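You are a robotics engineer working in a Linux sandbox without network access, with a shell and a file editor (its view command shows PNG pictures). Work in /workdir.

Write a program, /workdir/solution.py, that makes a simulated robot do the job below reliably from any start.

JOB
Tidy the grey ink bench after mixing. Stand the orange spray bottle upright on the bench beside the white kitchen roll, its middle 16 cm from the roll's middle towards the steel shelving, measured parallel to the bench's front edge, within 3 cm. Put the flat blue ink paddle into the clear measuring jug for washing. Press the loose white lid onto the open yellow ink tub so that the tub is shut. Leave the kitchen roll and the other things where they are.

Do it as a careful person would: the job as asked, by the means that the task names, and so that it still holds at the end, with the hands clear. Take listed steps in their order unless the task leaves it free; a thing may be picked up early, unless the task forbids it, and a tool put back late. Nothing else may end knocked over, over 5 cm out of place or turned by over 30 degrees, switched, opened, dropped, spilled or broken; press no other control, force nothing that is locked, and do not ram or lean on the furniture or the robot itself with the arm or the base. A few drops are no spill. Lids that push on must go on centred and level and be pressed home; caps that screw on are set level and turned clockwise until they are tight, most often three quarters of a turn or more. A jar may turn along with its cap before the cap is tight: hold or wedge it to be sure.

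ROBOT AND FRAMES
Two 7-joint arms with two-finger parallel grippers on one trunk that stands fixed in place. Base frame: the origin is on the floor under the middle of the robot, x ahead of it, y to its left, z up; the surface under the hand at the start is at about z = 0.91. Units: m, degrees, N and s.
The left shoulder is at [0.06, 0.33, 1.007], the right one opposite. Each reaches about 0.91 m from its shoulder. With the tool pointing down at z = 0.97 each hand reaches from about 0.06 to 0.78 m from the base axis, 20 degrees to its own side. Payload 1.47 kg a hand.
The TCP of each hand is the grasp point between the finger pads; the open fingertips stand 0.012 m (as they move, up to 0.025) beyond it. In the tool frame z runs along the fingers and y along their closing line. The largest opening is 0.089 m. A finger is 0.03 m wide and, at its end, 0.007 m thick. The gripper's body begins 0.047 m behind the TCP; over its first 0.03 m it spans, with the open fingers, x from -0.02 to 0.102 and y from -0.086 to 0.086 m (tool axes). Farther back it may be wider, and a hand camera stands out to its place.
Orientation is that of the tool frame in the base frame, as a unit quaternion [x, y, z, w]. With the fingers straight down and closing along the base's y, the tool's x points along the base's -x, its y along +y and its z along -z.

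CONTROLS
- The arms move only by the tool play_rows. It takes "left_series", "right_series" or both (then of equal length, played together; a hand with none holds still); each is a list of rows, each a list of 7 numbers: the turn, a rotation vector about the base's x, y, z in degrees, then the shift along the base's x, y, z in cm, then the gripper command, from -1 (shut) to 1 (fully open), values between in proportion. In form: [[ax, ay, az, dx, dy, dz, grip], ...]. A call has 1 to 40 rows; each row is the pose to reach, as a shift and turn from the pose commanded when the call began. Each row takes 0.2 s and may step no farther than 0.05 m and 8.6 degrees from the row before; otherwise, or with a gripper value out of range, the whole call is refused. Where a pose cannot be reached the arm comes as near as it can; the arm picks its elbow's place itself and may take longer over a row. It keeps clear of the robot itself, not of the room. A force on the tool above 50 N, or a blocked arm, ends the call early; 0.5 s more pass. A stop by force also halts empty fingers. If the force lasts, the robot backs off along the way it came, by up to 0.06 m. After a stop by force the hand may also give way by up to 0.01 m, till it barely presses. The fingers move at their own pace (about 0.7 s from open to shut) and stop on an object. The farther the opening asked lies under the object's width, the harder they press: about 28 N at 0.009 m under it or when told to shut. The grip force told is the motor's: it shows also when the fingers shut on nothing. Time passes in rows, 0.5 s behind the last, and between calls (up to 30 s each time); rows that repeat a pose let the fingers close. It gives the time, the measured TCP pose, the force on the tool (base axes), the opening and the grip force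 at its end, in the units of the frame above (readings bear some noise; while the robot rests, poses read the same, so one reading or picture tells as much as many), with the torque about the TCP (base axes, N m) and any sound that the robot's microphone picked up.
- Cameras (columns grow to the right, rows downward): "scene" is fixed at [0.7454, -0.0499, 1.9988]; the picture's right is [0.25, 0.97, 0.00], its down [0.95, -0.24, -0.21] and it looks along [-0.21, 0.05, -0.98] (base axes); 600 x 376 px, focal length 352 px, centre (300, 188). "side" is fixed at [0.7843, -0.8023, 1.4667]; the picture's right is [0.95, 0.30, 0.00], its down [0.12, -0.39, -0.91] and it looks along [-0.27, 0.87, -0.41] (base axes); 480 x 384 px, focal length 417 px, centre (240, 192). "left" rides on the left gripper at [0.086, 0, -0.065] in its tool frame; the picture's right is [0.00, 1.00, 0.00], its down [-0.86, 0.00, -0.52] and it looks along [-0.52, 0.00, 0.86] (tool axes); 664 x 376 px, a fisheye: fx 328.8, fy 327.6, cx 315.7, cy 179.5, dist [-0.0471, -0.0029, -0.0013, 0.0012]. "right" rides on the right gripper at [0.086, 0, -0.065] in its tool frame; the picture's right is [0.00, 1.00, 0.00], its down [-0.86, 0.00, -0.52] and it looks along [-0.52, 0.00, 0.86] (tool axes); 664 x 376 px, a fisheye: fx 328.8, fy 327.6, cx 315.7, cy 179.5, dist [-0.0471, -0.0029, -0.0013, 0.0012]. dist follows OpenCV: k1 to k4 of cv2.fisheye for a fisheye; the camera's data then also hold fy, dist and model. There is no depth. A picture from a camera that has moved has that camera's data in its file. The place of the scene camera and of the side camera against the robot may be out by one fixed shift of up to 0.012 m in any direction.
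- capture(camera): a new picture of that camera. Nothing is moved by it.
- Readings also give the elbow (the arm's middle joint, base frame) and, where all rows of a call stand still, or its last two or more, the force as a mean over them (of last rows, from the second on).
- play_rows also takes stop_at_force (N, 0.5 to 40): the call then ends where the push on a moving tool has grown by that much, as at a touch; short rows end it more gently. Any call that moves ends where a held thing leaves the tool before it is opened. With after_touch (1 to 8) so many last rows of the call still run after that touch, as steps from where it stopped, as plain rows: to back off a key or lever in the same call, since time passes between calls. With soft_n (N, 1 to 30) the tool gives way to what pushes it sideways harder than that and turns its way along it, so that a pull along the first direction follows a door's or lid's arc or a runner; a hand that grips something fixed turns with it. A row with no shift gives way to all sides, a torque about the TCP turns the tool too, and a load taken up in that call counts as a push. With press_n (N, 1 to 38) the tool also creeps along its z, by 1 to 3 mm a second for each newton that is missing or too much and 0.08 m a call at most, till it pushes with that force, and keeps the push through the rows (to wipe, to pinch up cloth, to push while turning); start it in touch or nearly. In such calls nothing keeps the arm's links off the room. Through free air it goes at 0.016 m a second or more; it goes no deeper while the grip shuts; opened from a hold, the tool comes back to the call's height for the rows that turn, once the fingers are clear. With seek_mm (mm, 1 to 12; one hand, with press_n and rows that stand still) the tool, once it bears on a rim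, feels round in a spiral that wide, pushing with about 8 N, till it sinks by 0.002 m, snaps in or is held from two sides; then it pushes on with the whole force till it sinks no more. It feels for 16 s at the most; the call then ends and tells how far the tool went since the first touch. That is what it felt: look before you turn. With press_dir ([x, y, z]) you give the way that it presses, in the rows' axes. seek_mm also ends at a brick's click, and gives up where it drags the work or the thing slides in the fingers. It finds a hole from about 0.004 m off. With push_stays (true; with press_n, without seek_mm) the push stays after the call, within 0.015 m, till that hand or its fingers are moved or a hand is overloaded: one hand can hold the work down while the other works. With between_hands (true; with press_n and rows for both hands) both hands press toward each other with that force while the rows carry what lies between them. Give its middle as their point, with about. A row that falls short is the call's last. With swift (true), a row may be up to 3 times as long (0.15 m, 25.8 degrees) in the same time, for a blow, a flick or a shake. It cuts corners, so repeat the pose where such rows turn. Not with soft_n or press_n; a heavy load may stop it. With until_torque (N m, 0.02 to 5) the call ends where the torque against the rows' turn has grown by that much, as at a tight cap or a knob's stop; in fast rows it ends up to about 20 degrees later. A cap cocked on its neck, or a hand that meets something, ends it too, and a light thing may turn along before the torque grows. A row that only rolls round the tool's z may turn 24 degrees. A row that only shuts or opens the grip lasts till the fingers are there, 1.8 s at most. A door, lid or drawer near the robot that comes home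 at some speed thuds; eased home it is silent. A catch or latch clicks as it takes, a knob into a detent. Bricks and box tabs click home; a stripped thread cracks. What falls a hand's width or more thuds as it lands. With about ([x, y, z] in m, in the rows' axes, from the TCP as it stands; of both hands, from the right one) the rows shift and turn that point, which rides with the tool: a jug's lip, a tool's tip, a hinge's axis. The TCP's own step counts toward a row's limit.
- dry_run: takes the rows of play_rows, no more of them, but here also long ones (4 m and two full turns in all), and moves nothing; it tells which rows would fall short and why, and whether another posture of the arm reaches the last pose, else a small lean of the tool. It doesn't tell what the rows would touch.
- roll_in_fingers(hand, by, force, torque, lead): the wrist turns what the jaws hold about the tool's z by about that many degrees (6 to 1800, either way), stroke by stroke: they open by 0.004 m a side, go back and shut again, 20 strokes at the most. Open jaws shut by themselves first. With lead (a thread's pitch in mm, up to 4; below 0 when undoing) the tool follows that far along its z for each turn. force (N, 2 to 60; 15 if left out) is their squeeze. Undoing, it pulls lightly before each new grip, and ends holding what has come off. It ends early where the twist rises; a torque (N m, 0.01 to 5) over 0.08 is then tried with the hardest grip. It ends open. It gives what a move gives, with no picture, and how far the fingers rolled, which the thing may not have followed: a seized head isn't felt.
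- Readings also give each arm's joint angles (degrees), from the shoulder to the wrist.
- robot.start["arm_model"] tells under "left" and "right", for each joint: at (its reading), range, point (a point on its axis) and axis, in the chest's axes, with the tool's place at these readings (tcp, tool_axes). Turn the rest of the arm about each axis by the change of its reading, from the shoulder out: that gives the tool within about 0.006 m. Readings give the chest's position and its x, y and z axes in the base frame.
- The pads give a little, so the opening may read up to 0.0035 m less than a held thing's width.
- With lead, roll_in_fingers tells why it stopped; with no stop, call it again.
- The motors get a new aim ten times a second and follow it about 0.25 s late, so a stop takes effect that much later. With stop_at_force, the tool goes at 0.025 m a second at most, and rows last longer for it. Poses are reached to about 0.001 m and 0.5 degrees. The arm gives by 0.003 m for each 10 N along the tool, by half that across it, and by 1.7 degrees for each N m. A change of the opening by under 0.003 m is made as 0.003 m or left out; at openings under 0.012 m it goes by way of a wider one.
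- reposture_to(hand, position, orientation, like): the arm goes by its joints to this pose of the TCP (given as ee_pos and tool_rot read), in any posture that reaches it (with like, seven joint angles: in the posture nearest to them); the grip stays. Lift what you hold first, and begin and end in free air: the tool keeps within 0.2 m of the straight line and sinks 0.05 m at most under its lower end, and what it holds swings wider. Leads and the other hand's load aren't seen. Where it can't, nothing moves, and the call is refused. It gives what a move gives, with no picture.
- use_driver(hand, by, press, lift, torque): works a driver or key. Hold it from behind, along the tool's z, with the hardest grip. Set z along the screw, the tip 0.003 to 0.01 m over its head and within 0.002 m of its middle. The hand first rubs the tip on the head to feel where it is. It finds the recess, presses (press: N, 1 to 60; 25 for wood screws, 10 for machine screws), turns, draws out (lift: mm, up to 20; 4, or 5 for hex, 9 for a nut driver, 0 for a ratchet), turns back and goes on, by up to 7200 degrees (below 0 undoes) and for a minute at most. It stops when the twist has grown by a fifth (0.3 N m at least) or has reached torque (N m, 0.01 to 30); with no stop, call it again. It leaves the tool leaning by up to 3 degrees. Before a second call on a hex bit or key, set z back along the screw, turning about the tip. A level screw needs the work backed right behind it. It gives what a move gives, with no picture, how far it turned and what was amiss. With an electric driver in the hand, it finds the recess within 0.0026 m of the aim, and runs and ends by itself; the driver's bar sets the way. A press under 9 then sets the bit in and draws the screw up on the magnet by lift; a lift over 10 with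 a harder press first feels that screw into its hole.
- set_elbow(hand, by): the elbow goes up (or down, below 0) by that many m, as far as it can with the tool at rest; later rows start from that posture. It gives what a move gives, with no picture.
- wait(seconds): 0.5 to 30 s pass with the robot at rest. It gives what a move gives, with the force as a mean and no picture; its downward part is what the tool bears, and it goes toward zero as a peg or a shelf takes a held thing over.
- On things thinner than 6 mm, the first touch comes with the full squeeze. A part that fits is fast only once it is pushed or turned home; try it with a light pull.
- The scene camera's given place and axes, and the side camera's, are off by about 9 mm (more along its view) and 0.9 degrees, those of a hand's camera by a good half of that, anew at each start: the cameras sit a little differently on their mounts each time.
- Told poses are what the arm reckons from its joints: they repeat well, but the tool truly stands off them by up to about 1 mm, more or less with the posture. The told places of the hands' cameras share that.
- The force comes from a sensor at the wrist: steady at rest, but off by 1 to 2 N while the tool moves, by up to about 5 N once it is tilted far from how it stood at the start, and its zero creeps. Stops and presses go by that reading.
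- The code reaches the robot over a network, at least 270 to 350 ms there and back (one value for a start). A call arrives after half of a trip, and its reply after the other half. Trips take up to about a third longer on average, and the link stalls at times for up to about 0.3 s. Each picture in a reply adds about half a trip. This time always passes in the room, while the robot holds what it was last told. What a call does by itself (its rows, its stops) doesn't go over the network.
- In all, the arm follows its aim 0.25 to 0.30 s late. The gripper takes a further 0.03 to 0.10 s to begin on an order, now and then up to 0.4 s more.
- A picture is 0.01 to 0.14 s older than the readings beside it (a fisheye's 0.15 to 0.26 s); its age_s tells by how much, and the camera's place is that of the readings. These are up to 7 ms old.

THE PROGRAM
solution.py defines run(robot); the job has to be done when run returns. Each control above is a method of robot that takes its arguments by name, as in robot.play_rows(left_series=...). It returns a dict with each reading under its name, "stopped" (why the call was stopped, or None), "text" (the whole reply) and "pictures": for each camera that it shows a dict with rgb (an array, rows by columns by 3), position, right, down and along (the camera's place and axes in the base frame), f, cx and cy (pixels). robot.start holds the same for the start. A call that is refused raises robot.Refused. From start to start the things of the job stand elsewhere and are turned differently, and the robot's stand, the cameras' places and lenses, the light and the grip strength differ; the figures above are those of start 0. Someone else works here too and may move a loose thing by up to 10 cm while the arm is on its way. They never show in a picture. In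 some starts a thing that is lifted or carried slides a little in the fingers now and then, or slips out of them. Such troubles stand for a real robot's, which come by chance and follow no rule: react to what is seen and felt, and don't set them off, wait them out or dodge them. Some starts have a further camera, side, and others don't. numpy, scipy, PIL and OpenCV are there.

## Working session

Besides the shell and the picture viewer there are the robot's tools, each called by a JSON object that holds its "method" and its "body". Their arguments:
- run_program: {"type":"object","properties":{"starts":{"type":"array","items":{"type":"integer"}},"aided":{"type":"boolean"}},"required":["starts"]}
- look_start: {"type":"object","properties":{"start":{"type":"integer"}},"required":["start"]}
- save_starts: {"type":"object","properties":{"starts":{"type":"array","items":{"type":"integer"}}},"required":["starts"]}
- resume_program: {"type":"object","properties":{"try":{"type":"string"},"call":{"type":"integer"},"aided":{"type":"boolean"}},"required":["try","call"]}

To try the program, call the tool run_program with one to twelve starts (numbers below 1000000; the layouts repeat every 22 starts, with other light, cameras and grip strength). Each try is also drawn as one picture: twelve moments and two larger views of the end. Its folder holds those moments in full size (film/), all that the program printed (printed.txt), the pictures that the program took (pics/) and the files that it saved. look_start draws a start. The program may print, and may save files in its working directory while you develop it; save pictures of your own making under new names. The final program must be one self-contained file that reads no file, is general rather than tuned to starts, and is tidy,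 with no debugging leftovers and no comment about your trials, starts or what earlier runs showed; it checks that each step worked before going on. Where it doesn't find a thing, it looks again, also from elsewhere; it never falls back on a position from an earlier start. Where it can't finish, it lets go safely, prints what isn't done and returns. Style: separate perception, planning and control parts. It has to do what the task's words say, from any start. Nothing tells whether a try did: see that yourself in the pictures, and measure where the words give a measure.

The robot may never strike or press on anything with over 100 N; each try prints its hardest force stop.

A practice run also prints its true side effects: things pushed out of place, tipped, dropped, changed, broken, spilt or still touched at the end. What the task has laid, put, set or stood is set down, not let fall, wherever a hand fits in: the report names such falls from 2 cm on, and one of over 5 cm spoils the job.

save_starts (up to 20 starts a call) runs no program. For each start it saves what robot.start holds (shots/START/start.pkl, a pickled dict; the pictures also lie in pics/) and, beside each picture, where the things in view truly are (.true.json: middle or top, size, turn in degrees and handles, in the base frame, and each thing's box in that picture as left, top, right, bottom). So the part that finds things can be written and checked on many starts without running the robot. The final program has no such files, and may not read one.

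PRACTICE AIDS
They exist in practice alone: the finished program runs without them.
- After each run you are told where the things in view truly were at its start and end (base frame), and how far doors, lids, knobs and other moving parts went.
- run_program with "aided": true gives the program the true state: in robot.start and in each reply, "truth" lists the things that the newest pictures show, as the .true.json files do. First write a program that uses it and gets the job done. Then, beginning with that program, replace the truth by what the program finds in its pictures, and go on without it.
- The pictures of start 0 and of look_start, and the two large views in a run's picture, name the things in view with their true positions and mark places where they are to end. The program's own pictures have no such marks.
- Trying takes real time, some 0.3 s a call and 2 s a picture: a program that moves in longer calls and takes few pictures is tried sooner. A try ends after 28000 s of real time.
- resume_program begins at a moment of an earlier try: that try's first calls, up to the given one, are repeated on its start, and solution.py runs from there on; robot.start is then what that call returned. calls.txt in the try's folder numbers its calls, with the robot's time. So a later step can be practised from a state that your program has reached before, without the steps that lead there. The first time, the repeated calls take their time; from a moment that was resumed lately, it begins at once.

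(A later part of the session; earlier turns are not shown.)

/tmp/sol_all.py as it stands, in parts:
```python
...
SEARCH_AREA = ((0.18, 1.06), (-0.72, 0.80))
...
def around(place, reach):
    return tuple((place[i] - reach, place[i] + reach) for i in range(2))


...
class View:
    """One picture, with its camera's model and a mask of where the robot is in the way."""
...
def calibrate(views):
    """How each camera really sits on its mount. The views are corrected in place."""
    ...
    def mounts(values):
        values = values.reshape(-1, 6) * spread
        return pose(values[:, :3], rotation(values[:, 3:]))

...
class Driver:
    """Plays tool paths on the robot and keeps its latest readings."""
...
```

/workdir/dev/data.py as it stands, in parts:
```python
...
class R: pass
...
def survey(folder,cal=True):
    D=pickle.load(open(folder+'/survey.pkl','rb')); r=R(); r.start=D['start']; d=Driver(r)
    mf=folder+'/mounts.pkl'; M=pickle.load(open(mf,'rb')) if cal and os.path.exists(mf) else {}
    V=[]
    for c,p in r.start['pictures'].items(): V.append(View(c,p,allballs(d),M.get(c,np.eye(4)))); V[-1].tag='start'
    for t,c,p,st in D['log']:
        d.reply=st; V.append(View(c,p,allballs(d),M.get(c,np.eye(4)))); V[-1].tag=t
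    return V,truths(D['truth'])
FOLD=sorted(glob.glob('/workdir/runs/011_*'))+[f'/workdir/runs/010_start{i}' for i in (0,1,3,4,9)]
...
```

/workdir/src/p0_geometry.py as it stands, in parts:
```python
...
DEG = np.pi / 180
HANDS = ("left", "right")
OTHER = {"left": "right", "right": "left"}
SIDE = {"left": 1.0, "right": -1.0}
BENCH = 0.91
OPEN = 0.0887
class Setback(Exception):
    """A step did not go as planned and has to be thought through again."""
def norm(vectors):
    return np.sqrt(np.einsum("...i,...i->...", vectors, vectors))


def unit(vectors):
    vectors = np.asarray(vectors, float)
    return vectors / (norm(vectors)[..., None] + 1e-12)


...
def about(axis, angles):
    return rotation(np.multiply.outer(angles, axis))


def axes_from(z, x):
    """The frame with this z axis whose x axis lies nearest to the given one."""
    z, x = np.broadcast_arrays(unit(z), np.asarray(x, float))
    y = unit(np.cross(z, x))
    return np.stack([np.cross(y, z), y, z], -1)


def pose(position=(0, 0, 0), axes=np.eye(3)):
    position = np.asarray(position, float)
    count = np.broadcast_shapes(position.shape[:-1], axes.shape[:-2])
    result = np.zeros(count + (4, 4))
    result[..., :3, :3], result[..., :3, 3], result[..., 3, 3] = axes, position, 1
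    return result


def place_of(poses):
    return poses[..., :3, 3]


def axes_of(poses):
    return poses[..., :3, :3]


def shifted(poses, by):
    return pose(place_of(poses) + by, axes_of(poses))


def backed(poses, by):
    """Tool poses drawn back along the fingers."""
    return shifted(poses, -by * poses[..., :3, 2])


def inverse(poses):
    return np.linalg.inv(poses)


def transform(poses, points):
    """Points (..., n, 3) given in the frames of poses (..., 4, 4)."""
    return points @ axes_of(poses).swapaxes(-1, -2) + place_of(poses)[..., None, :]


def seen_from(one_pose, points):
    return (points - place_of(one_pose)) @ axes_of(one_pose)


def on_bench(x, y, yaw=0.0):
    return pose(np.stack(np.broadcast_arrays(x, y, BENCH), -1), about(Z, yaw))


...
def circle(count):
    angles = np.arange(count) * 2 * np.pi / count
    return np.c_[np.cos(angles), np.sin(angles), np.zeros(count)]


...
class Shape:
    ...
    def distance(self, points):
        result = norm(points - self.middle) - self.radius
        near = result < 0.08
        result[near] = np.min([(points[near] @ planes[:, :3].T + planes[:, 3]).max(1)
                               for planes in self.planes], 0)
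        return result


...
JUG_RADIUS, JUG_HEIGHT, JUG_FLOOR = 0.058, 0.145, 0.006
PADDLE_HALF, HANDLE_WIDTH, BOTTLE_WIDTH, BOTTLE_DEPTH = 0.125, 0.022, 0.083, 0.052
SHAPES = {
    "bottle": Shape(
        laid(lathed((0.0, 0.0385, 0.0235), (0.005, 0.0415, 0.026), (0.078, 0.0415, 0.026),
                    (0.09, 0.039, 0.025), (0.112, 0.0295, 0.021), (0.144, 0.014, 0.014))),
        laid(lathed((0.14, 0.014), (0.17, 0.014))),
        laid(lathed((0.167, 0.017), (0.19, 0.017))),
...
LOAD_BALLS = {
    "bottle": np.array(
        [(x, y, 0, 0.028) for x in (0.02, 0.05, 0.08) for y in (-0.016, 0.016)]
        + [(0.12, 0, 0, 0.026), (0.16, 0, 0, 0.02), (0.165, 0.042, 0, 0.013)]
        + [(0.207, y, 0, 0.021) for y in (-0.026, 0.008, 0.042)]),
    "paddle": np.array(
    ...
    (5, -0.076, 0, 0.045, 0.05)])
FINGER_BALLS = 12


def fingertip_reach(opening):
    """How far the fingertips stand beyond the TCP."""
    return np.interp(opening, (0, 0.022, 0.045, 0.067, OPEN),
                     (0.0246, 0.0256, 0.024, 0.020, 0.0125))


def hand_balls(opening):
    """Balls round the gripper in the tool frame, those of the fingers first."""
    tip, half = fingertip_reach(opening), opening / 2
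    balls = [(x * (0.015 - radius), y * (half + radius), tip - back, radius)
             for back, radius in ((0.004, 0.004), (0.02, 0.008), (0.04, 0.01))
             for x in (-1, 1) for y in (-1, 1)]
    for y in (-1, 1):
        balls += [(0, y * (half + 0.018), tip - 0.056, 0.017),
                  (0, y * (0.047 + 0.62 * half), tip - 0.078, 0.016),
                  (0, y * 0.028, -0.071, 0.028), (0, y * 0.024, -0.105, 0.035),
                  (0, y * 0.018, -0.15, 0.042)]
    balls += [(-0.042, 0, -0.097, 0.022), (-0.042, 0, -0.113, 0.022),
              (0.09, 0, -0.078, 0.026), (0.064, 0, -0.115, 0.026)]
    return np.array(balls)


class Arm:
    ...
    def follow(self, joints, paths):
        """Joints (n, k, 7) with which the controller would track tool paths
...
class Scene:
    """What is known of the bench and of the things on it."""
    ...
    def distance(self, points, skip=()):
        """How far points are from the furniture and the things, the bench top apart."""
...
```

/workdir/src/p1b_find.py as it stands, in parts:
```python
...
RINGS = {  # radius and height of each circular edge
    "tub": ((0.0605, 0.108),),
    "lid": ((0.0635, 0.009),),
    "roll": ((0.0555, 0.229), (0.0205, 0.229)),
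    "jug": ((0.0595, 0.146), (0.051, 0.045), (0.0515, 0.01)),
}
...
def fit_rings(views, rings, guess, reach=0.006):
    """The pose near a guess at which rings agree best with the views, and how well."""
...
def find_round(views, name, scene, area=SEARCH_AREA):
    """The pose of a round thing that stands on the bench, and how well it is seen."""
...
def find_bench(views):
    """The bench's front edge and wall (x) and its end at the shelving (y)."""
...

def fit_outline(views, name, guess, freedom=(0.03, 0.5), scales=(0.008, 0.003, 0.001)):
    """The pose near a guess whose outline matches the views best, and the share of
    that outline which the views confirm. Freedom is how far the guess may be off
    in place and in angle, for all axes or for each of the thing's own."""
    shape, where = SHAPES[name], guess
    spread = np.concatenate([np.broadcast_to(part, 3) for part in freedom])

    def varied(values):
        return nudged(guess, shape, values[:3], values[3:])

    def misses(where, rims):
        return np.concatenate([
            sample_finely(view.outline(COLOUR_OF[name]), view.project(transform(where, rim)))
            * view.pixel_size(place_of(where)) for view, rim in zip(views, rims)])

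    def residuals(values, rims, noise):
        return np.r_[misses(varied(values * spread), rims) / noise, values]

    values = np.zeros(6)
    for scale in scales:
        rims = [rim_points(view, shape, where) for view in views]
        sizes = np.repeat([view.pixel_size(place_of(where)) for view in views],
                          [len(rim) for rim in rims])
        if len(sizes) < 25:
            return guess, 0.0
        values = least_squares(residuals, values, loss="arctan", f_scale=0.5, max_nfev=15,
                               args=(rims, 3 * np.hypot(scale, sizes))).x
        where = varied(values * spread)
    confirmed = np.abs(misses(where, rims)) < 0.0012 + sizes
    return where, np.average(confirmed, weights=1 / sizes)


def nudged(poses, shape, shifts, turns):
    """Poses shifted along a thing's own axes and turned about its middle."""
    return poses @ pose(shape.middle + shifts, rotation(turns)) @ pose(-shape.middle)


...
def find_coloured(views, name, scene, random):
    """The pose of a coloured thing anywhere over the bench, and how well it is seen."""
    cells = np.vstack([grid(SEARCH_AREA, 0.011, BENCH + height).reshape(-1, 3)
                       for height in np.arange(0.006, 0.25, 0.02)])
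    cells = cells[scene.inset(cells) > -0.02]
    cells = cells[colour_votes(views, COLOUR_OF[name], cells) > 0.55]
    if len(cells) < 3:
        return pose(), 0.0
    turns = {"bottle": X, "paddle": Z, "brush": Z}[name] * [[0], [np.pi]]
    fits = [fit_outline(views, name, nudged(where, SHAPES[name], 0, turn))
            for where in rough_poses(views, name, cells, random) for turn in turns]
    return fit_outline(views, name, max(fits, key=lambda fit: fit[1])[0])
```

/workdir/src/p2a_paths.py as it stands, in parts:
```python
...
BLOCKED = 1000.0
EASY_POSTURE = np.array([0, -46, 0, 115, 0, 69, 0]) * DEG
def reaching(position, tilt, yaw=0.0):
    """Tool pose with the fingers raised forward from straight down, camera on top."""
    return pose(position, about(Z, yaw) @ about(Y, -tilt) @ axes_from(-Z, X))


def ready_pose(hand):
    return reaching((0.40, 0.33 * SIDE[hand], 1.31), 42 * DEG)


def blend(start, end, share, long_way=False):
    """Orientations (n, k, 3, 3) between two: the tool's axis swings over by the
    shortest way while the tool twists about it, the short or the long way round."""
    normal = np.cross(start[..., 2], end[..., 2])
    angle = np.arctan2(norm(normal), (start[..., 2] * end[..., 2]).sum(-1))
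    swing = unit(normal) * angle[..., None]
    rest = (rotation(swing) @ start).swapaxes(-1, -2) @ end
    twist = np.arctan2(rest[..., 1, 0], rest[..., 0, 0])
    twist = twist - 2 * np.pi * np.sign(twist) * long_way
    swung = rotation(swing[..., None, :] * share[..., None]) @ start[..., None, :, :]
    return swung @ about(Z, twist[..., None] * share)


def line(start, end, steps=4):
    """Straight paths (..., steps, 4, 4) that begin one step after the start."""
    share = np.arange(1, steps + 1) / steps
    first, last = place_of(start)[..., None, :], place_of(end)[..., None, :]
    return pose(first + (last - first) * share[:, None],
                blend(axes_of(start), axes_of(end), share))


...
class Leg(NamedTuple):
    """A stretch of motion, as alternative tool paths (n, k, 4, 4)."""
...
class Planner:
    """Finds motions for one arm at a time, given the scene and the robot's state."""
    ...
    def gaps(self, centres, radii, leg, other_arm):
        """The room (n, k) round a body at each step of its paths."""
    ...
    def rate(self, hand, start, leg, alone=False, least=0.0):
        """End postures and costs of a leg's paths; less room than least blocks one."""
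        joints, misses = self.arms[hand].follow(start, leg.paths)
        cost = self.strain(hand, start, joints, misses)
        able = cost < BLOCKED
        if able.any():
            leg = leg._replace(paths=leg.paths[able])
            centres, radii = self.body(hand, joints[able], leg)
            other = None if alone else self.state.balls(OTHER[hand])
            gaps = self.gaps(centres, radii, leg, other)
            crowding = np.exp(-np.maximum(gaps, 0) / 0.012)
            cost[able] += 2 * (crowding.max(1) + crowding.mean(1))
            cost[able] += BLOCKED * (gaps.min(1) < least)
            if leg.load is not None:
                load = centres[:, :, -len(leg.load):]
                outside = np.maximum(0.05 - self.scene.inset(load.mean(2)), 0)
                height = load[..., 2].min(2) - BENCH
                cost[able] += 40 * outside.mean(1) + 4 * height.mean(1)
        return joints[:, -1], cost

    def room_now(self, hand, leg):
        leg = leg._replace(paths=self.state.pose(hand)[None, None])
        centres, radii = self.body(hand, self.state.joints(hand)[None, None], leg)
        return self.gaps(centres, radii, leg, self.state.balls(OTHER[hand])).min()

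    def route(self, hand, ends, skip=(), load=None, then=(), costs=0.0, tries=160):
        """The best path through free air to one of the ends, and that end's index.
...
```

```bash
cd /workdir/src; python3 - <<'E'
s=open('p0_geometry.py').read()
a=s.index("    for y in (-1, 1):\n        balls +="); b=s.index("    return np.array(balls)")
s=s[:a]+'''    for y in (-1, 1):
        balls += [(0, y * (half + 0.018), tip - 0.056, 0.017),               # knuckles
                  (0, y * (0.047 + 0.62 * half), tip - 0.078, 0.016),
                  (-0.012, y * 0.014, -0.057, 0.011), (0.012, y * 0.014, -0.057, 0.011),
                  (0, y * 0.028, -0.075, 0.027), (0, y * 0.024, -0.11, 0.033),  # body
                  (0, y * 0.018, -0.15, 0.042),
                  (-0.049, y * 0.009, -0.092, 0.012), (-0.049, y * 0.009, -0.114, 0.012)]
    balls += [(0.09, 0, -0.078, 0.026), (0.064, 0, -0.115, 0.026)]           # camera
'''+s[b:]
s=s.replace('''def fingertip_reach(''','''CAMERA_IN_TOOL = pose((0.086, 0, -0.065), axes_from((-0.52, 0, 0.86), Y))


def fingertip_reach(''').replace("FINGER_BALLS = 12\n\n\nCAM","FINGER_BALLS = 12\nCAM")
open('p0_geometry.py','w').write(s)

s=open('p1b_find.py').read()
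s=s.replace('''    """The pose near a guess whose outline matches the views best, and the share of
    that outline which the views confirm. Freedom is how far the guess may be off
    in place and in angle, for all axes or for each of the thing's own."""''','''    """The pose near a guess whose outline matches the views best, and the share of
    that outline which the views confirm; it is None where fewer of them than the
    witnesses wanted show the place. Freedom is how far the guess may be off in
    place and in angle, for all axes or for each of the thing's own."""''')
s=s.replace("def fit_outline(views, name, guess, freedom=(0.03, 0.5), scales=(0.008, 0.003, 0.001)):","def fit_outline(views, name, guess, freedom=(0.03, 0.5), witnesses=2):")
s=s.replace("for scale in scales:\n        rims","for scale in (0.008, 0.003, 0.001):\n        rims")
s=s.replace('''        if len(sizes) < 25:
            return guess, 0.0
''','''        if sum(len(rim) >= 30 for rim in rims) < witnesses:
            return guess, None
''')
s=s.replace('''    return fit_outline(views, name, max(fits, key=lambda fit: fit[1])[0])
''','''    found, share = fit_outline(views, name, max(fits, key=lambda fit: fit[1] or 0.0)[0])
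    return found, share or 0.0
''')
open('p1b_find.py','w').write(s)
E
cat > p1c_eyes.py <<'E'


# ----- Keeping the scene up to date -----

SURE = {"bottle": 0.55, "paddle": 0.65, "brush": 0.5,
        "tub": 0.5, "roll": 0.5, "lid": 0.5, "jug": 0.18}


def displacement(name, before, after):
    """How far a thing has moved: the most for any corner, or for the middle if round."""
    if name in RINGS:
        return norm(place_of(after - before))
    corners = SHAPES[name].corners
    return norm(transform(after, corners) - transform(before, corners)).max()


class Eyes:
    """Takes pictures and writes what they show into the scene."""

    def __init__(self, driver, scene):
        self.driver, self.scene = driver, scene
        self.cameras = tuple(driver.robot.start["pictures"])
        self.mounts = {}
        self.random = np.random.default_rng(0)

    def view(self, camera, picture):
        centres, radii = zip(*(self.driver.balls(hand) for hand in HANDS))
        return View(camera, picture, (np.vstack(centres), np.concatenate(radii)),
                    self.mounts.get(camera, np.eye(4)))

    def look(self, *cameras):
        return [self.view(camera, self.driver.picture(camera))
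                for camera in cameras or self.cameras]

    def learn_room(self, views):
        self.mounts = calibrate(views)
        self.scene.front, self.scene.wall, self.scene.end = find_bench(views)

    def search(self, views, name, near=None):
        """Look for a thing all over the bench, or within reach of a place."""
        if name in RINGS:
            area = SEARCH_AREA if near is None else around(place_of(near), 0.13)
            return find_round(views, name, self.scene, area)
        return find_coloured(views, name, self.scene, self.random)

    def find(self, views, names):
        """Search afresh for these things; those not found are struck from the scene."""
        for name in names:
            self.scene.things.pop(name, None)
        for name in names:
            found, certainty = self.search(views, name)
            if certainty > SURE[name]:
                self.scene.things[name] = found

    def check(self, views, name, known):
        if name in RINGS:
            return fit_rings(views, RINGS[name], known)
        return fit_outline(views, name, known, freedom=(0.01, 0.1), witnesses=1)

    def review(self, views, names):
        """Follow up these things; tells which have moved and which are not confirmed."""
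        moved, unsure = [], []
        for name in names:
            known = self.scene.things[name]
            found, certainty = self.check(views, name, known)
            if certainty is not None and certainty < 1.2 * SURE[name]:
                elsewhere, better = self.search(views, name, known)
                if better > 1.4 * certainty:
                    found, certainty = elsewhere, better
            if (certainty or 0.0) < SURE[name]:
                unsure.append(name)
            elif displacement(name, known, found) > 0.012:
                self.scene.things[name] = found
                moved.append(name)
        return moved, unsure

    def measure(self, views, name):
        """Refine where a resting thing is from close views; tells whether they show it."""
        known = self.scene.things[name]
        if name in RINGS:
            found, certainty = fit_rings(views, RINGS[name], known, reach=0.012)
        else:
            freedom = np.array([(0.004, 0.004, 0.001), (0.02, 0.01, 0.03)])
            found, certainty = fit_outline(views, name, known, freedom, witnesses=1)
        if (certainty or 0.0) > SURE[name]:
            self.scene.things[name] = found
        return (certainty or 0.0) > SURE[name]

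    def grasp_seen(self, views, hand, name, grasp):
        """The tool's pose in the frame of what it holds, as the views show it."""
        tool = self.driver.pose(hand)
        shape, held = SHAPES[name], tool @ inverse(grasp)
        found, certainty = fit_outline(views, name, held, freedom=(0.01, 0.15), witnesses=1)
        if (certainty or 0.0) < 1.2 * SURE[name]:
            swung = tool @ pose(axes=about(Y, np.array([-40, -25, -12, 12, 25, 40]) * DEG))
            guesses = [*(swung @ inverse(grasp)), *nudged(held, shape, X * [[-0.02], [0.02]], 0 * X)]
            fits = [fit_outline(views, name, guess) for guess in guesses]
            found, certainty = max(fits + [(found, certainty)], key=lambda fit: fit[1] or 0.0)
        return inverse(found) @ tool if (certainty or 0.0) > SURE[name] else grasp
E
cat > p2b_places.py <<'E'

    def viewpoint(self, hand, target, distance, slant):
        """A path to where the hand's camera has a free look at a target, from about
        that distance; slant is how far from straight above it may well look."""
        count = 120
        lean = self.random.normal(0, slant, (count, 3)) * (1, 1, 0)
        eyes = target + unit(Z + lean) * distance * self.random.uniform(0.9, 1.5, (count, 1))
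        cameras = pose(eyes, axes_from(target - eyes, about(Z, self.random.uniform(-4, 1, count)) @ X))
        tools = cameras @ pose(axes=about(X, -0.12)) @ inverse(CAMERA_IN_TOOL)
        centres, radii = self.state.balls(OTHER[hand])
        sight = np.linspace(eyes, target, 12)[:-2]
        hidden = (norm(sight[..., None, :] - centres) - radii).min((0, 2)) < 0.03
        hidden |= self.scene.distance(sight[:-2]).min(0) < 0.0
        costs = 0.5 * norm(lean) / slant + 2 * norm(eyes - target) / distance + 5 * hidden
        return self.route(hand, tools, costs=costs, tries=3 * count)[0]


# ----- Picking and placing the bottle and the paddle -----

BACK_OFF, LIFT = 0.07, 0.07
APPROACH_OPENING = {"bottle": OPEN, "paddle": 0.052}
BOTTLE_FROM_ROLL = np.array([0.0, -0.16, 0.0])


class Options(NamedTuple):
    """Alternative poses, each with a cost and the height from which it is approached."""
    poses: np.ndarray
    costs: np.ndarray
    rises: np.ndarray

    def take(self, index):
        return Options(*(part[index] for part in self))

    def best(self, count, extra=0.0):
        """The cheapest few that stay possible with these extra costs, which are added."""
        costs = self.costs + extra
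        order = np.argsort(costs)[:count]
        return self._replace(costs=costs).take(order[costs[order] < BLOCKED])


def options(poses, costs=0.0, rise=LIFT):
    poses = np.reshape(poses, (-1, 4, 4))
    return Options(poses, np.zeros(len(poses)) + costs, np.full(len(poses), rise))


def grasp_axes(across, tilt, face, roll):
    """Tool axes that close across a thing and lean towards its x by a tilt."""
    along = face * np.cross(X, across) * np.cos(tilt) + X * np.sin(tilt)
    return axes_from(along, np.cross(roll * across, along))


def grasps_of(name):
    """Tool poses in a thing's frame at which the fingers can take it."""
    grasps, costs, ways = [], [], list(itertools.product((-1, 1), (-1, 1)))
    for tilt, (face, roll) in itertools.product(np.arange(-35, 56, 5) * DEG, ways):
        if name == "bottle":
            for across, height, shallow in itertools.product((Y, Z), (0.06, 0.076), (0.0, 0.008)):
                outward = -face * np.cross(X, across) * (shallow + 0.012 * across[2])
                grasps.append(pose(height * X + outward, grasp_axes(across, tilt, face, roll)))
                costs.append(50 * shallow + 0.5 * tilt ** 2 + 0.5 * across[1])
        else:
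            for x in (-0.098, -0.082, -0.02):
                tip = x * X - face * (0.015 * abs(np.sin(tilt)) - 0.0043) * Z
                grasps.append(backed(pose(tip, grasp_axes(Y, tilt, face, roll)),
                                     fingertip_reach(HANDLE_WIDTH)))
                costs.append(1.2 * tilt ** 2 - 3 * x)
    body = hand_balls(APPROACH_OPENING[name])[FINGER_BALLS:]
    grasps = options(grasps, costs)
    room = (SHAPES[name].distance(transform(grasps.poses, body[:, :3])) - body[:, 3]).min(1)
    return grasps.best(len(room), np.exp(-np.maximum(room, 0) / 0.004) + BLOCKED * (room < 0.002))


def room_for(name, poses, scene, skip=()):
    balls = LOAD_BALLS[name]
    return (scene.distance(transform(poses, balls[:, :3]), (name, *skip)) - balls[:, 3]).min(-1)


def crowding(room, scale):
    return 3 * np.exp(-np.maximum(room, 0) / scale) + BLOCKED * (room < 0.002)


def bottle_goal(scene):
    return place_of(scene.things["roll"]) + BOTTLE_FROM_ROLL


def goals_of(name, scene):
    """The poses in which a thing counts as put away."""
    headings = about(Z, np.arange(0, 360, 15) * DEG)
    if name == "bottle":
        offsets = np.repeat(np.vstack([0 * X, 0.011 * circle(4)]), len(headings), 0)
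        poses = pose(bottle_goal(scene) + offsets, np.tile(headings, (5, 1, 1)) @ about(Y, -90 * DEG))
        room = room_for(name, poses, scene)
        return options(poses, 100 * norm(offsets) + crowding(room, 0.006), rise=0.05).best(120)
    lean = about(Y, 63 * DEG) @ about(X, np.array([0, np.pi]))
    tips = pose(place_of(scene.things["jug"]), headings) @ pose((0.026, 0, JUG_FLOOR + 0.001))
    poses = (tips[:, None] @ pose(axes=lean) @ pose(-PADDLE_HALF * X)).reshape(-1, 4, 4)
    costs = crowding(room_for(name, poses, scene, skip=("jug",)), 0.01)
    if "tub" in scene.things:
        handle_ends = place_of(poses @ pose(-PADDLE_HALF * X))
        apart = norm((handle_ends - place_of(scene.things["tub"]))[:, :2])
        costs += 25 * np.maximum(0.24 - apart, 0)
    return options(poses, costs, rise=JUG_HEIGHT + 0.02).best(48)


def spots_for(name, scene, random, count=260):
    """Free places where a thing can be laid down in between."""
    tried = 12 * count
    places = on_bench(random.uniform(scene.front, 0.72, tried), random.uniform(-0.3, 0.5, tried),
                      random.uniform(-np.pi, np.pi, tried))
    lying = pose(0.022 * Z, about(Y, 5 * DEG)) if name == "bottle" else pose(0.006 * Z)
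    poses = (places @ lying @ pose(axes=about(X, np.pi * random.integers(2, size=tried)))
             @ pose(-SHAPES[name].middle))
    inset = scene.inset(transform(poses, LOAD_BALLS[name][:, :3])).min(1) - 0.03
    room = np.minimum(room_for(name, poses, scene), inset)
    return options(poses, crowding(room, 0.015)).take(np.flatnonzero(room > 0.015)[:count])


class Transfers:
    """Chooses hand, grasp and destination for a thing. Where no grasp serves both for
    picking it up and for its goal, it goes by way of a spot where it is taken anew."""

    RELAY_COST = 3.0

    def __init__(self, planner):
        self.planner, self.scene = planner, planner.scene

    def legs(self, name, tools, rises):
        """The straight ways out of grasping poses: back along the fingers, and up."""
        skip = (name,)
        return [Leg(np.concatenate([tools[:, None], line(tools, ends, 3)], 1),
                    APPROACH_OPENING[name], skip, low=True)
                for ends in (backed(tools, BACK_OFF), shifted(tools, rises[:, None] * Z))]

    def visits(self, hand, name, grasps, places):
        """Costs (grasps, places) of the hand holding the thing at each of the places."""
        tools = (places.poses[None] @ grasps.poses[:, None]).reshape(-1, 4, 4)
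        rises = np.tile(places.rises, len(grasps.poses))
        costs = np.full(len(tools), BLOCKED)
        likely = np.flatnonzero(self.planner.plausible(hand, tools, APPROACH_OPENING[name], (name,)))
        if len(likely):
            joints = self.planner.postures(hand, tools[likely])
            costs[likely] = sum(self.planner.rate(hand, joints, leg, alone=True)[1]
                                for leg in self.legs(name, tools[likely], rises[likely])) / 2
            costs[costs >= BLOCKED / 2] = BLOCKED
        return costs.reshape(len(grasps.poses), len(places.poses))

    def destinations(self, name):
        """Goals and spots in between, each with the cost of what is then still to do."""
        goals, grasps = goals_of(name, self.scene), grasps_of(name)
        spots = spots_for(name, self.scene, self.planner.random)
        onward = np.full(len(spots.poses), BLOCKED)
        for hand in HANDS:
            arriving = (self.visits(hand, name, grasps, goals) + goals.costs).min(1, initial=BLOCKED)
            last = grasps.best(24, arriving)
            leaving = self.visits(hand, name, last, spots) + last.costs[:, None]
            onward = np.minimum(onward, leaving.min(0, initial=BLOCKED))
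        spots = spots.best(60, onward + self.RELAY_COST)
        return Options(*(np.concatenate(parts) for parts in zip(goals, spots)))

    def picks(self, name, destinations):
        """For each hand the best grasps on the thing where it is now, the best hand first."""
        here, grasps, choices = options(self.scene.things[name]), grasps_of(name), []
        for hand in HANDS:
            first = grasps.best(40, self.visits(hand, name, grasps, here)[:, 0])
            onward = self.visits(hand, name, first, destinations) + destinations.costs
            first = first.best(5, onward.min(1, initial=BLOCKED))
            if len(first.poses):
                choices.append((hand, first))
        return sorted(choices, key=lambda choice: choice[1].costs[0])

    def way_to_pick(self, hand, name, grasps):
        """A path to just before one of the grasps, and that grasp."""
        tools = self.scene.things[name] @ grasps.poses
        back, up = self.legs(name, tools, grasps.rises)
        path, index = self.planner.route(hand, back.paths[:, -1], costs=2 * grasps.costs,
                                         then=(back._replace(paths=back.paths[:, ::-1]), up))
        return path, grasps.poses[index]

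    def way_to_place(self, hand, name, grasp, destinations):
        """A path with the thing to above one of the destinations, and that destination."""
        places = destinations.best(8, self.visits(hand, name, options(grasp), destinations)[0])
        if not len(places.poses):
            raise Setback(f"there is nowhere to put the {name} as it is held")
        back, up = self.legs(name, places.poses @ grasp, places.rises)
        balls = LOAD_BALLS[name]
        load = np.c_[seen_from(grasp, balls[:, :3]), balls[:, 3]]
        path, index = self.planner.route(hand, up.paths[:, -1], (name,), load, costs=2 * places.costs,
                                         then=(up._replace(paths=up.paths[:, ::-1]), back), tries=320)
        return path, places.poses[index]
E
python3 - <<'E'
s=open('/workdir/src/p2a_paths.py').read()
s=s.replace('''    def room_now(''','''    def plausible(self, hand, tools, opening, skip=()):
        """Which tool poses are roughly in reach and leave the gripper itself free."""
        balls = hand_balls(opening)
        wrists = place_of(backed(tools, 0.247))
        able = (norm(wrists - self.arms[hand].shoulder) < 0.73) & (wrists[:, 2] > BENCH + 0.04)
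        leg = Leg(tools[able, None], opening, skip, low=True)
        able[able] = self.gaps(transform(leg.paths, balls[:, :3]), balls[:, 3], leg, None)[:, 0] > 0
        return able

    def postures(self, hand, tools):
        """The joints with which the arm would come to tool poses from its ready pose."""
        return self.arms[hand].follow(EASY_POSTURE, line(ready_pose(hand), tools, 7))[0][:, -1]

    def room_now(''')
s=s.replace('''def blend(''','''def aside_pose(hand):
    return reaching((0.30, 0.45 * SIDE[hand], 1.36), 50 * DEG, -20 * DEG * SIDE[hand])


def blend(''')
s=s.replace('''            crowding = np.exp(-np.maximum(gaps, 0) / 0.012)
            cost[able] += 2 * (crowding.max(1) + crowding.mean(1))
''','''            tight = np.exp(-np.maximum(gaps, 0) / 0.012)
            cost[able] += 2 * (tight.max(1) + tight.mean(1))
''')
open('/workdir/src/p2a_paths.py','w').write(s)
E
cat > ../dev/plan.py <<'E'
from data import *
def setup(f):
    D=pickle.load(open(f+'/survey.pkl','rb')); r=R(); r.start=D['start']; d=Driver(r); sc=Scene(); sc.__dict__=pickle.load(open(f+'/scene.pkl','rb'))
    d.reply=dict(D['log'][0][3]); pl=Planner(d,sc)
    for h in HANDS: fake(d,h,line(d.pose(h),aside_pose(h),8))
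    return d,sc,pl
def fake(d,h,path):
    q=d.arms[h].follow(d.joints(h),path[None])[0][0,-1]
    d.reply[h+'_joint angles']=q/DEG; d.reply[h+'_ee_pos']=place_of(path[-1]); d.reply[h+'_tool_rot']=Rotation.from_matrix(axes_of(path[-1])).as_quat()
def gdesc(g): return 'x%.3f z%.3f tilt%.0f cam%+d'%(g[0,3],g[2,3],np.arcsin(g[0,2])/DEG,np.sign(g[0,0]))
def pdesc(p): return '(%.2f %.2f %.2f) yaw%.0f el%.0f'%(*place_of(p),np.arctan2(p[1,0],p[0,0])/DEG,np.arcsin(np.clip(p[2,0],-1,1))/DEG)
if __name__=='__main__':
  for f in FOLD[:11]:
    d,sc,pl=setup(f); tr=Transfers(pl)
    for name in('bottle','paddle'):
        for k in range(3):
            t=time.time(); D=tr.destinations(name); C=tr.picks(name,D)
            if not C: print(f[-3:],name,'NO PICK',len(D.poses)); break
            h,G=C[0]
            try:
                path,g=tr.way_to_pick(h,name,G); fake(d,h,path); T=sc.things[name]@g
                fake(d,h,line(d.pose(h),T)); room=pl.room_now(h,Leg(None,APPROACH_OPENING[name],(name,),low=True)); fake(d,h,line(T,shifted(T,LIFT*Z)))
                path,P=tr.way_to_place(h,name,g,D); fake(d,h,path); fake(d,h,line(d.pose(h),P@g)); room2=pl.room_now(h,Leg(None,APPROACH_OPENING[name],(name,),low=True)); q=d.joints(h)
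                fake(d,h,line(d.pose(h),backed(P@g,BACK_OFF))); sc.things[name]=P
                fake(d,h,pl.route(h,aside_pose(h))[0])
            except Setback as e: print(f[-3:],name,e); break
            print(f[-3:],name,h,'c%.1f'%G.costs[0],gdesc(g),'room %.0f'%(room*1e3),'->',pdesc(P),'room %.0f'%(room2*1e3),np.round(q/DEG).astype(int),'t%.1f'%(time.time()-t))
            if abs(P[2,0])>0.5: break
    pickle.dump(sc.__dict__,open(f+'/scene2.pkl','wb'))
E
cd ../dev; python3 plan.py
```

```text
110 bottle right c6.6 x0.060 z0.000 tilt30 cam+1 room 32 -> (0.44 0.24 0.94) yaw87 el-5 room 37 [ 43  42  19  72   1  46 -33] t3.4
110 bottle left c2.9 x0.076 z0.000 tilt-15 cam+1 room 37 -> (0.66 0.23 0.91) yaw-120 el90 room 28 [ 13  31  24  97 -86  91 127] t3.9
110 paddle right c3.3 x-0.086 z0.024 tilt10 cam+1 room 6 -> (0.76 -0.25 1.03) yaw165 el-63 room 10 [  13   19   -5   90  -41   27 -126] t2.3
111 bottle left c7.5 x0.076 z-0.008 tilt35 cam+1 room 12 -> (0.43 0.58 0.94) yaw-56 el-5 room 37 [ -19    0  -18  124   34   63 -112] t2.8
111 bottle left c2.1 x0.076 z0.000 tilt-15 cam+1 room 37 -> (0.68 0.29 0.91) yaw-120 el90 room 29 [  3  30  26 101 -90  86 127] t3.2
111 paddle left c1.0 x-0.107 z0.025 tilt20 cam-1 room 37 -> (0.86 -0.09 1.03) yaw-30 el-63 room 23 [ 28  56  -4  67  -6 -40   9] t2.4
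112 bottle left c7.5 x0.076 z0.000 tilt15 cam+1 room 37 -> (0.37 0.58 0.94) yaw-56 el-5 room 37 [ 28 -23 -57 135 -11  57 -78] t2.6
112 bottle left c5.5 x0.060 z0.000 tilt-10 cam+1 room 37 -> (0.64 -0.08 0.94) yaw74 el-5 room 28 [29 48 -6 54 20 77 94] t2.7
112 bottle left c2.4 x0.076 z0.000 tilt-35 cam-1 room 28 -> (0.60 0.36 0.91) yaw-135 el90 room 12 [ 75  -4 -65 130 -80  46 -68] t2.9
112 paddle right c0.9 x-0.105 z0.024 tilt15 cam+1 room 37 -> (0.57 -0.07 1.03) yaw180 el-63 room 37 [  34   -5   -3  114  -42   36 -122] t3.3
113 bottle left c6.4 x0.076 z0.000 tilt20 cam+1 room 31 -> (0.61 0.32 0.94) yaw147 el-5 room 37 [ 19  15 -21 103  -3  75 146] t3.4
113 bottle left c3.0 x0.076 z0.000 tilt-15 cam+1 room 34 -> (0.63 0.36 0.91) yaw165 el90 room 3 [-19  18   1 140 -39 -57  14] t3.6
113 paddle right c1.2 x-0.089 z0.024 tilt15 cam+1 room 31 -> (0.67 -0.21 1.03) yaw165 el-63 room 23 [  20    3   -6  107  -41   33 -123] t3.2
114 bottle left c5.9 x0.076 z-0.008 tilt-25 cam-1 room 11 -> (0.53 0.24 0.91) yaw-105 el90 room 1 [ 54  16 -18 111 -54  89 -50] t3.7
114 paddle left c1.2 x-0.093 z0.025 tilt25 cam-1 room 37 -> (0.71 -0.02 1.03) yaw-15 el-63 room 26 [  52   11  -20  113 -150   38  159] t2.6
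115 bottle left c7.1 x0.060 z0.000 tilt5 cam+1 room 37 -> (0.78 0.41 0.94) yaw-143 el-5 room 31 [  -9   45    9   57   -7   79 -144] t2.6
115 bottle left c2.4 x0.076 z0.000 tilt-35 cam-1 room 37 -> (0.58 0.33 0.91) yaw-135 el90 room 12 [-66 -22  73 135 -55  28 -78] t3.1
115 paddle right c1.3 x-0.107 z0.025 tilt20 cam+1 room 21 -> (0.66 -0.10 1.03) yaw165 el-63 room 37 [  30   13   -2   89  -36   50 -121] t3.1
116 bottle left c6.8 x0.076 z0.000 tilt15 cam+1 room 37 -> (0.37 0.39 0.94) yaw72 el-5 room 37 [  0 -25 -16 147 -19  53  68] t3.1
116 bottle left c4.1 x0.076 z0.000 tilt-25 cam-1 room 33 -> (0.59 0.31 0.91) yaw-120 el90 room 1 [ 82  18 -63 121 -62  58 -60] t3.3
116 paddle right c1.0 x-0.105 z0.024 tilt15 cam+1 room 32 -> (0.60 -0.12 1.03) yaw180 el-63 room 37 [  18   -3    5  113  -36   30 -131] t3.2
117 bottle left c6.8 x0.076 z0.000 tilt20 cam+1 room 30 -> (0.43 0.59 0.94) yaw-103 el-5 room 37 [  22   -5  -55  124    7   69 -138] t3.4
117 bottle left c4.0 x0.076 z0.000 tilt-25 cam-1 room 37 -> (0.61 0.21 0.91) yaw-120 el90 room 1 [ -7  29  52 104 -82  97 -52] t3.4
117 paddle right c1.9 x-0.107 z0.025 tilt20 cam+1 room 37 -> (0.81 -0.26 1.03) yaw-45 el-63 room 36 [ 43  34 -22  87 -96  70 -56] t1.9
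118 bottle left c7.1 x0.060 z0.000 tilt10 cam+1 room 34 -> (0.53 -0.03 0.94) yaw-87 el-5 room 37 [ 28  32  16  81  -5  65 -43] t2.9
118 bottle right c3.4 x0.076 z0.000 tilt-35 cam-1 room 37 -> (0.60 0.27 0.91) yaw180 el90 room 12 [ 63  55 -12  51 -47  52 -99] t3.4
118 paddle right c1.9 x-0.107 z0.025 tilt20 cam+1 room 25 -> (0.79 -0.04 1.03) yaw60 el-63 room 26 [  8  29  -5  92 117  67  52] t2.3
119 bottle left c12.1 x0.076 z-0.008 tilt40 cam+1 room 4 -> (0.43 0.05 0.94) yaw-35 el-5 room 18 [ 33  -1   3 138  -4   8   5] t2.7
119 bottle left c5.1 x0.060 z0.000 tilt-10 cam+1 room 15 -> (0.68 0.25 0.91) yaw-120 el90 room 6 [ 50  36 -27  98 -72  72 128] t2.7
119 paddle left c3.5 x-0.086 z0.024 tilt10 cam+1 room 37 -> (0.53 -0.02 0.92) yaw-37 el0 room 26 [135 -38 -86 120 -47  60  32] t2.3
119 paddle right c1.0 x-0.102 z0.024 tilt10 cam-1 room 28 -> (0.72 -0.17 1.03) yaw-150 el-63 room 37 [ 19  15  -7  95  40  24 -47] t2.8
120 bottle left c9.6 x0.076 z-0.008 tilt40 cam+1 room 4 -> (0.45 0.41 0.94) yaw36 el-5 room 37 [  6 -13 -21 145 -52  21  65] t3.9
120 bottle left c2.6 x0.076 z0.000 tilt-15 cam+1 room 37 -> (0.54 0.38 0.94) yaw119 el-5 room 37 [  5  -2 -28 126  23  56  82] t4.1
120 bottle left c2.6 x0.076 z0.000 tilt-15 cam+1 room 37 -> (0.63 0.12 0.91) yaw165 el90 room 12 [ -9  25  39 136  18 -56 -23] t3.8
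120 paddle right c1.3 x-0.094 z0.024 tilt-10 cam-1 room 37 -> (0.84 -0.18 1.03) yaw-150 el-63 room 35 [  0  37  18  70  71  12 -86] t1.7
```

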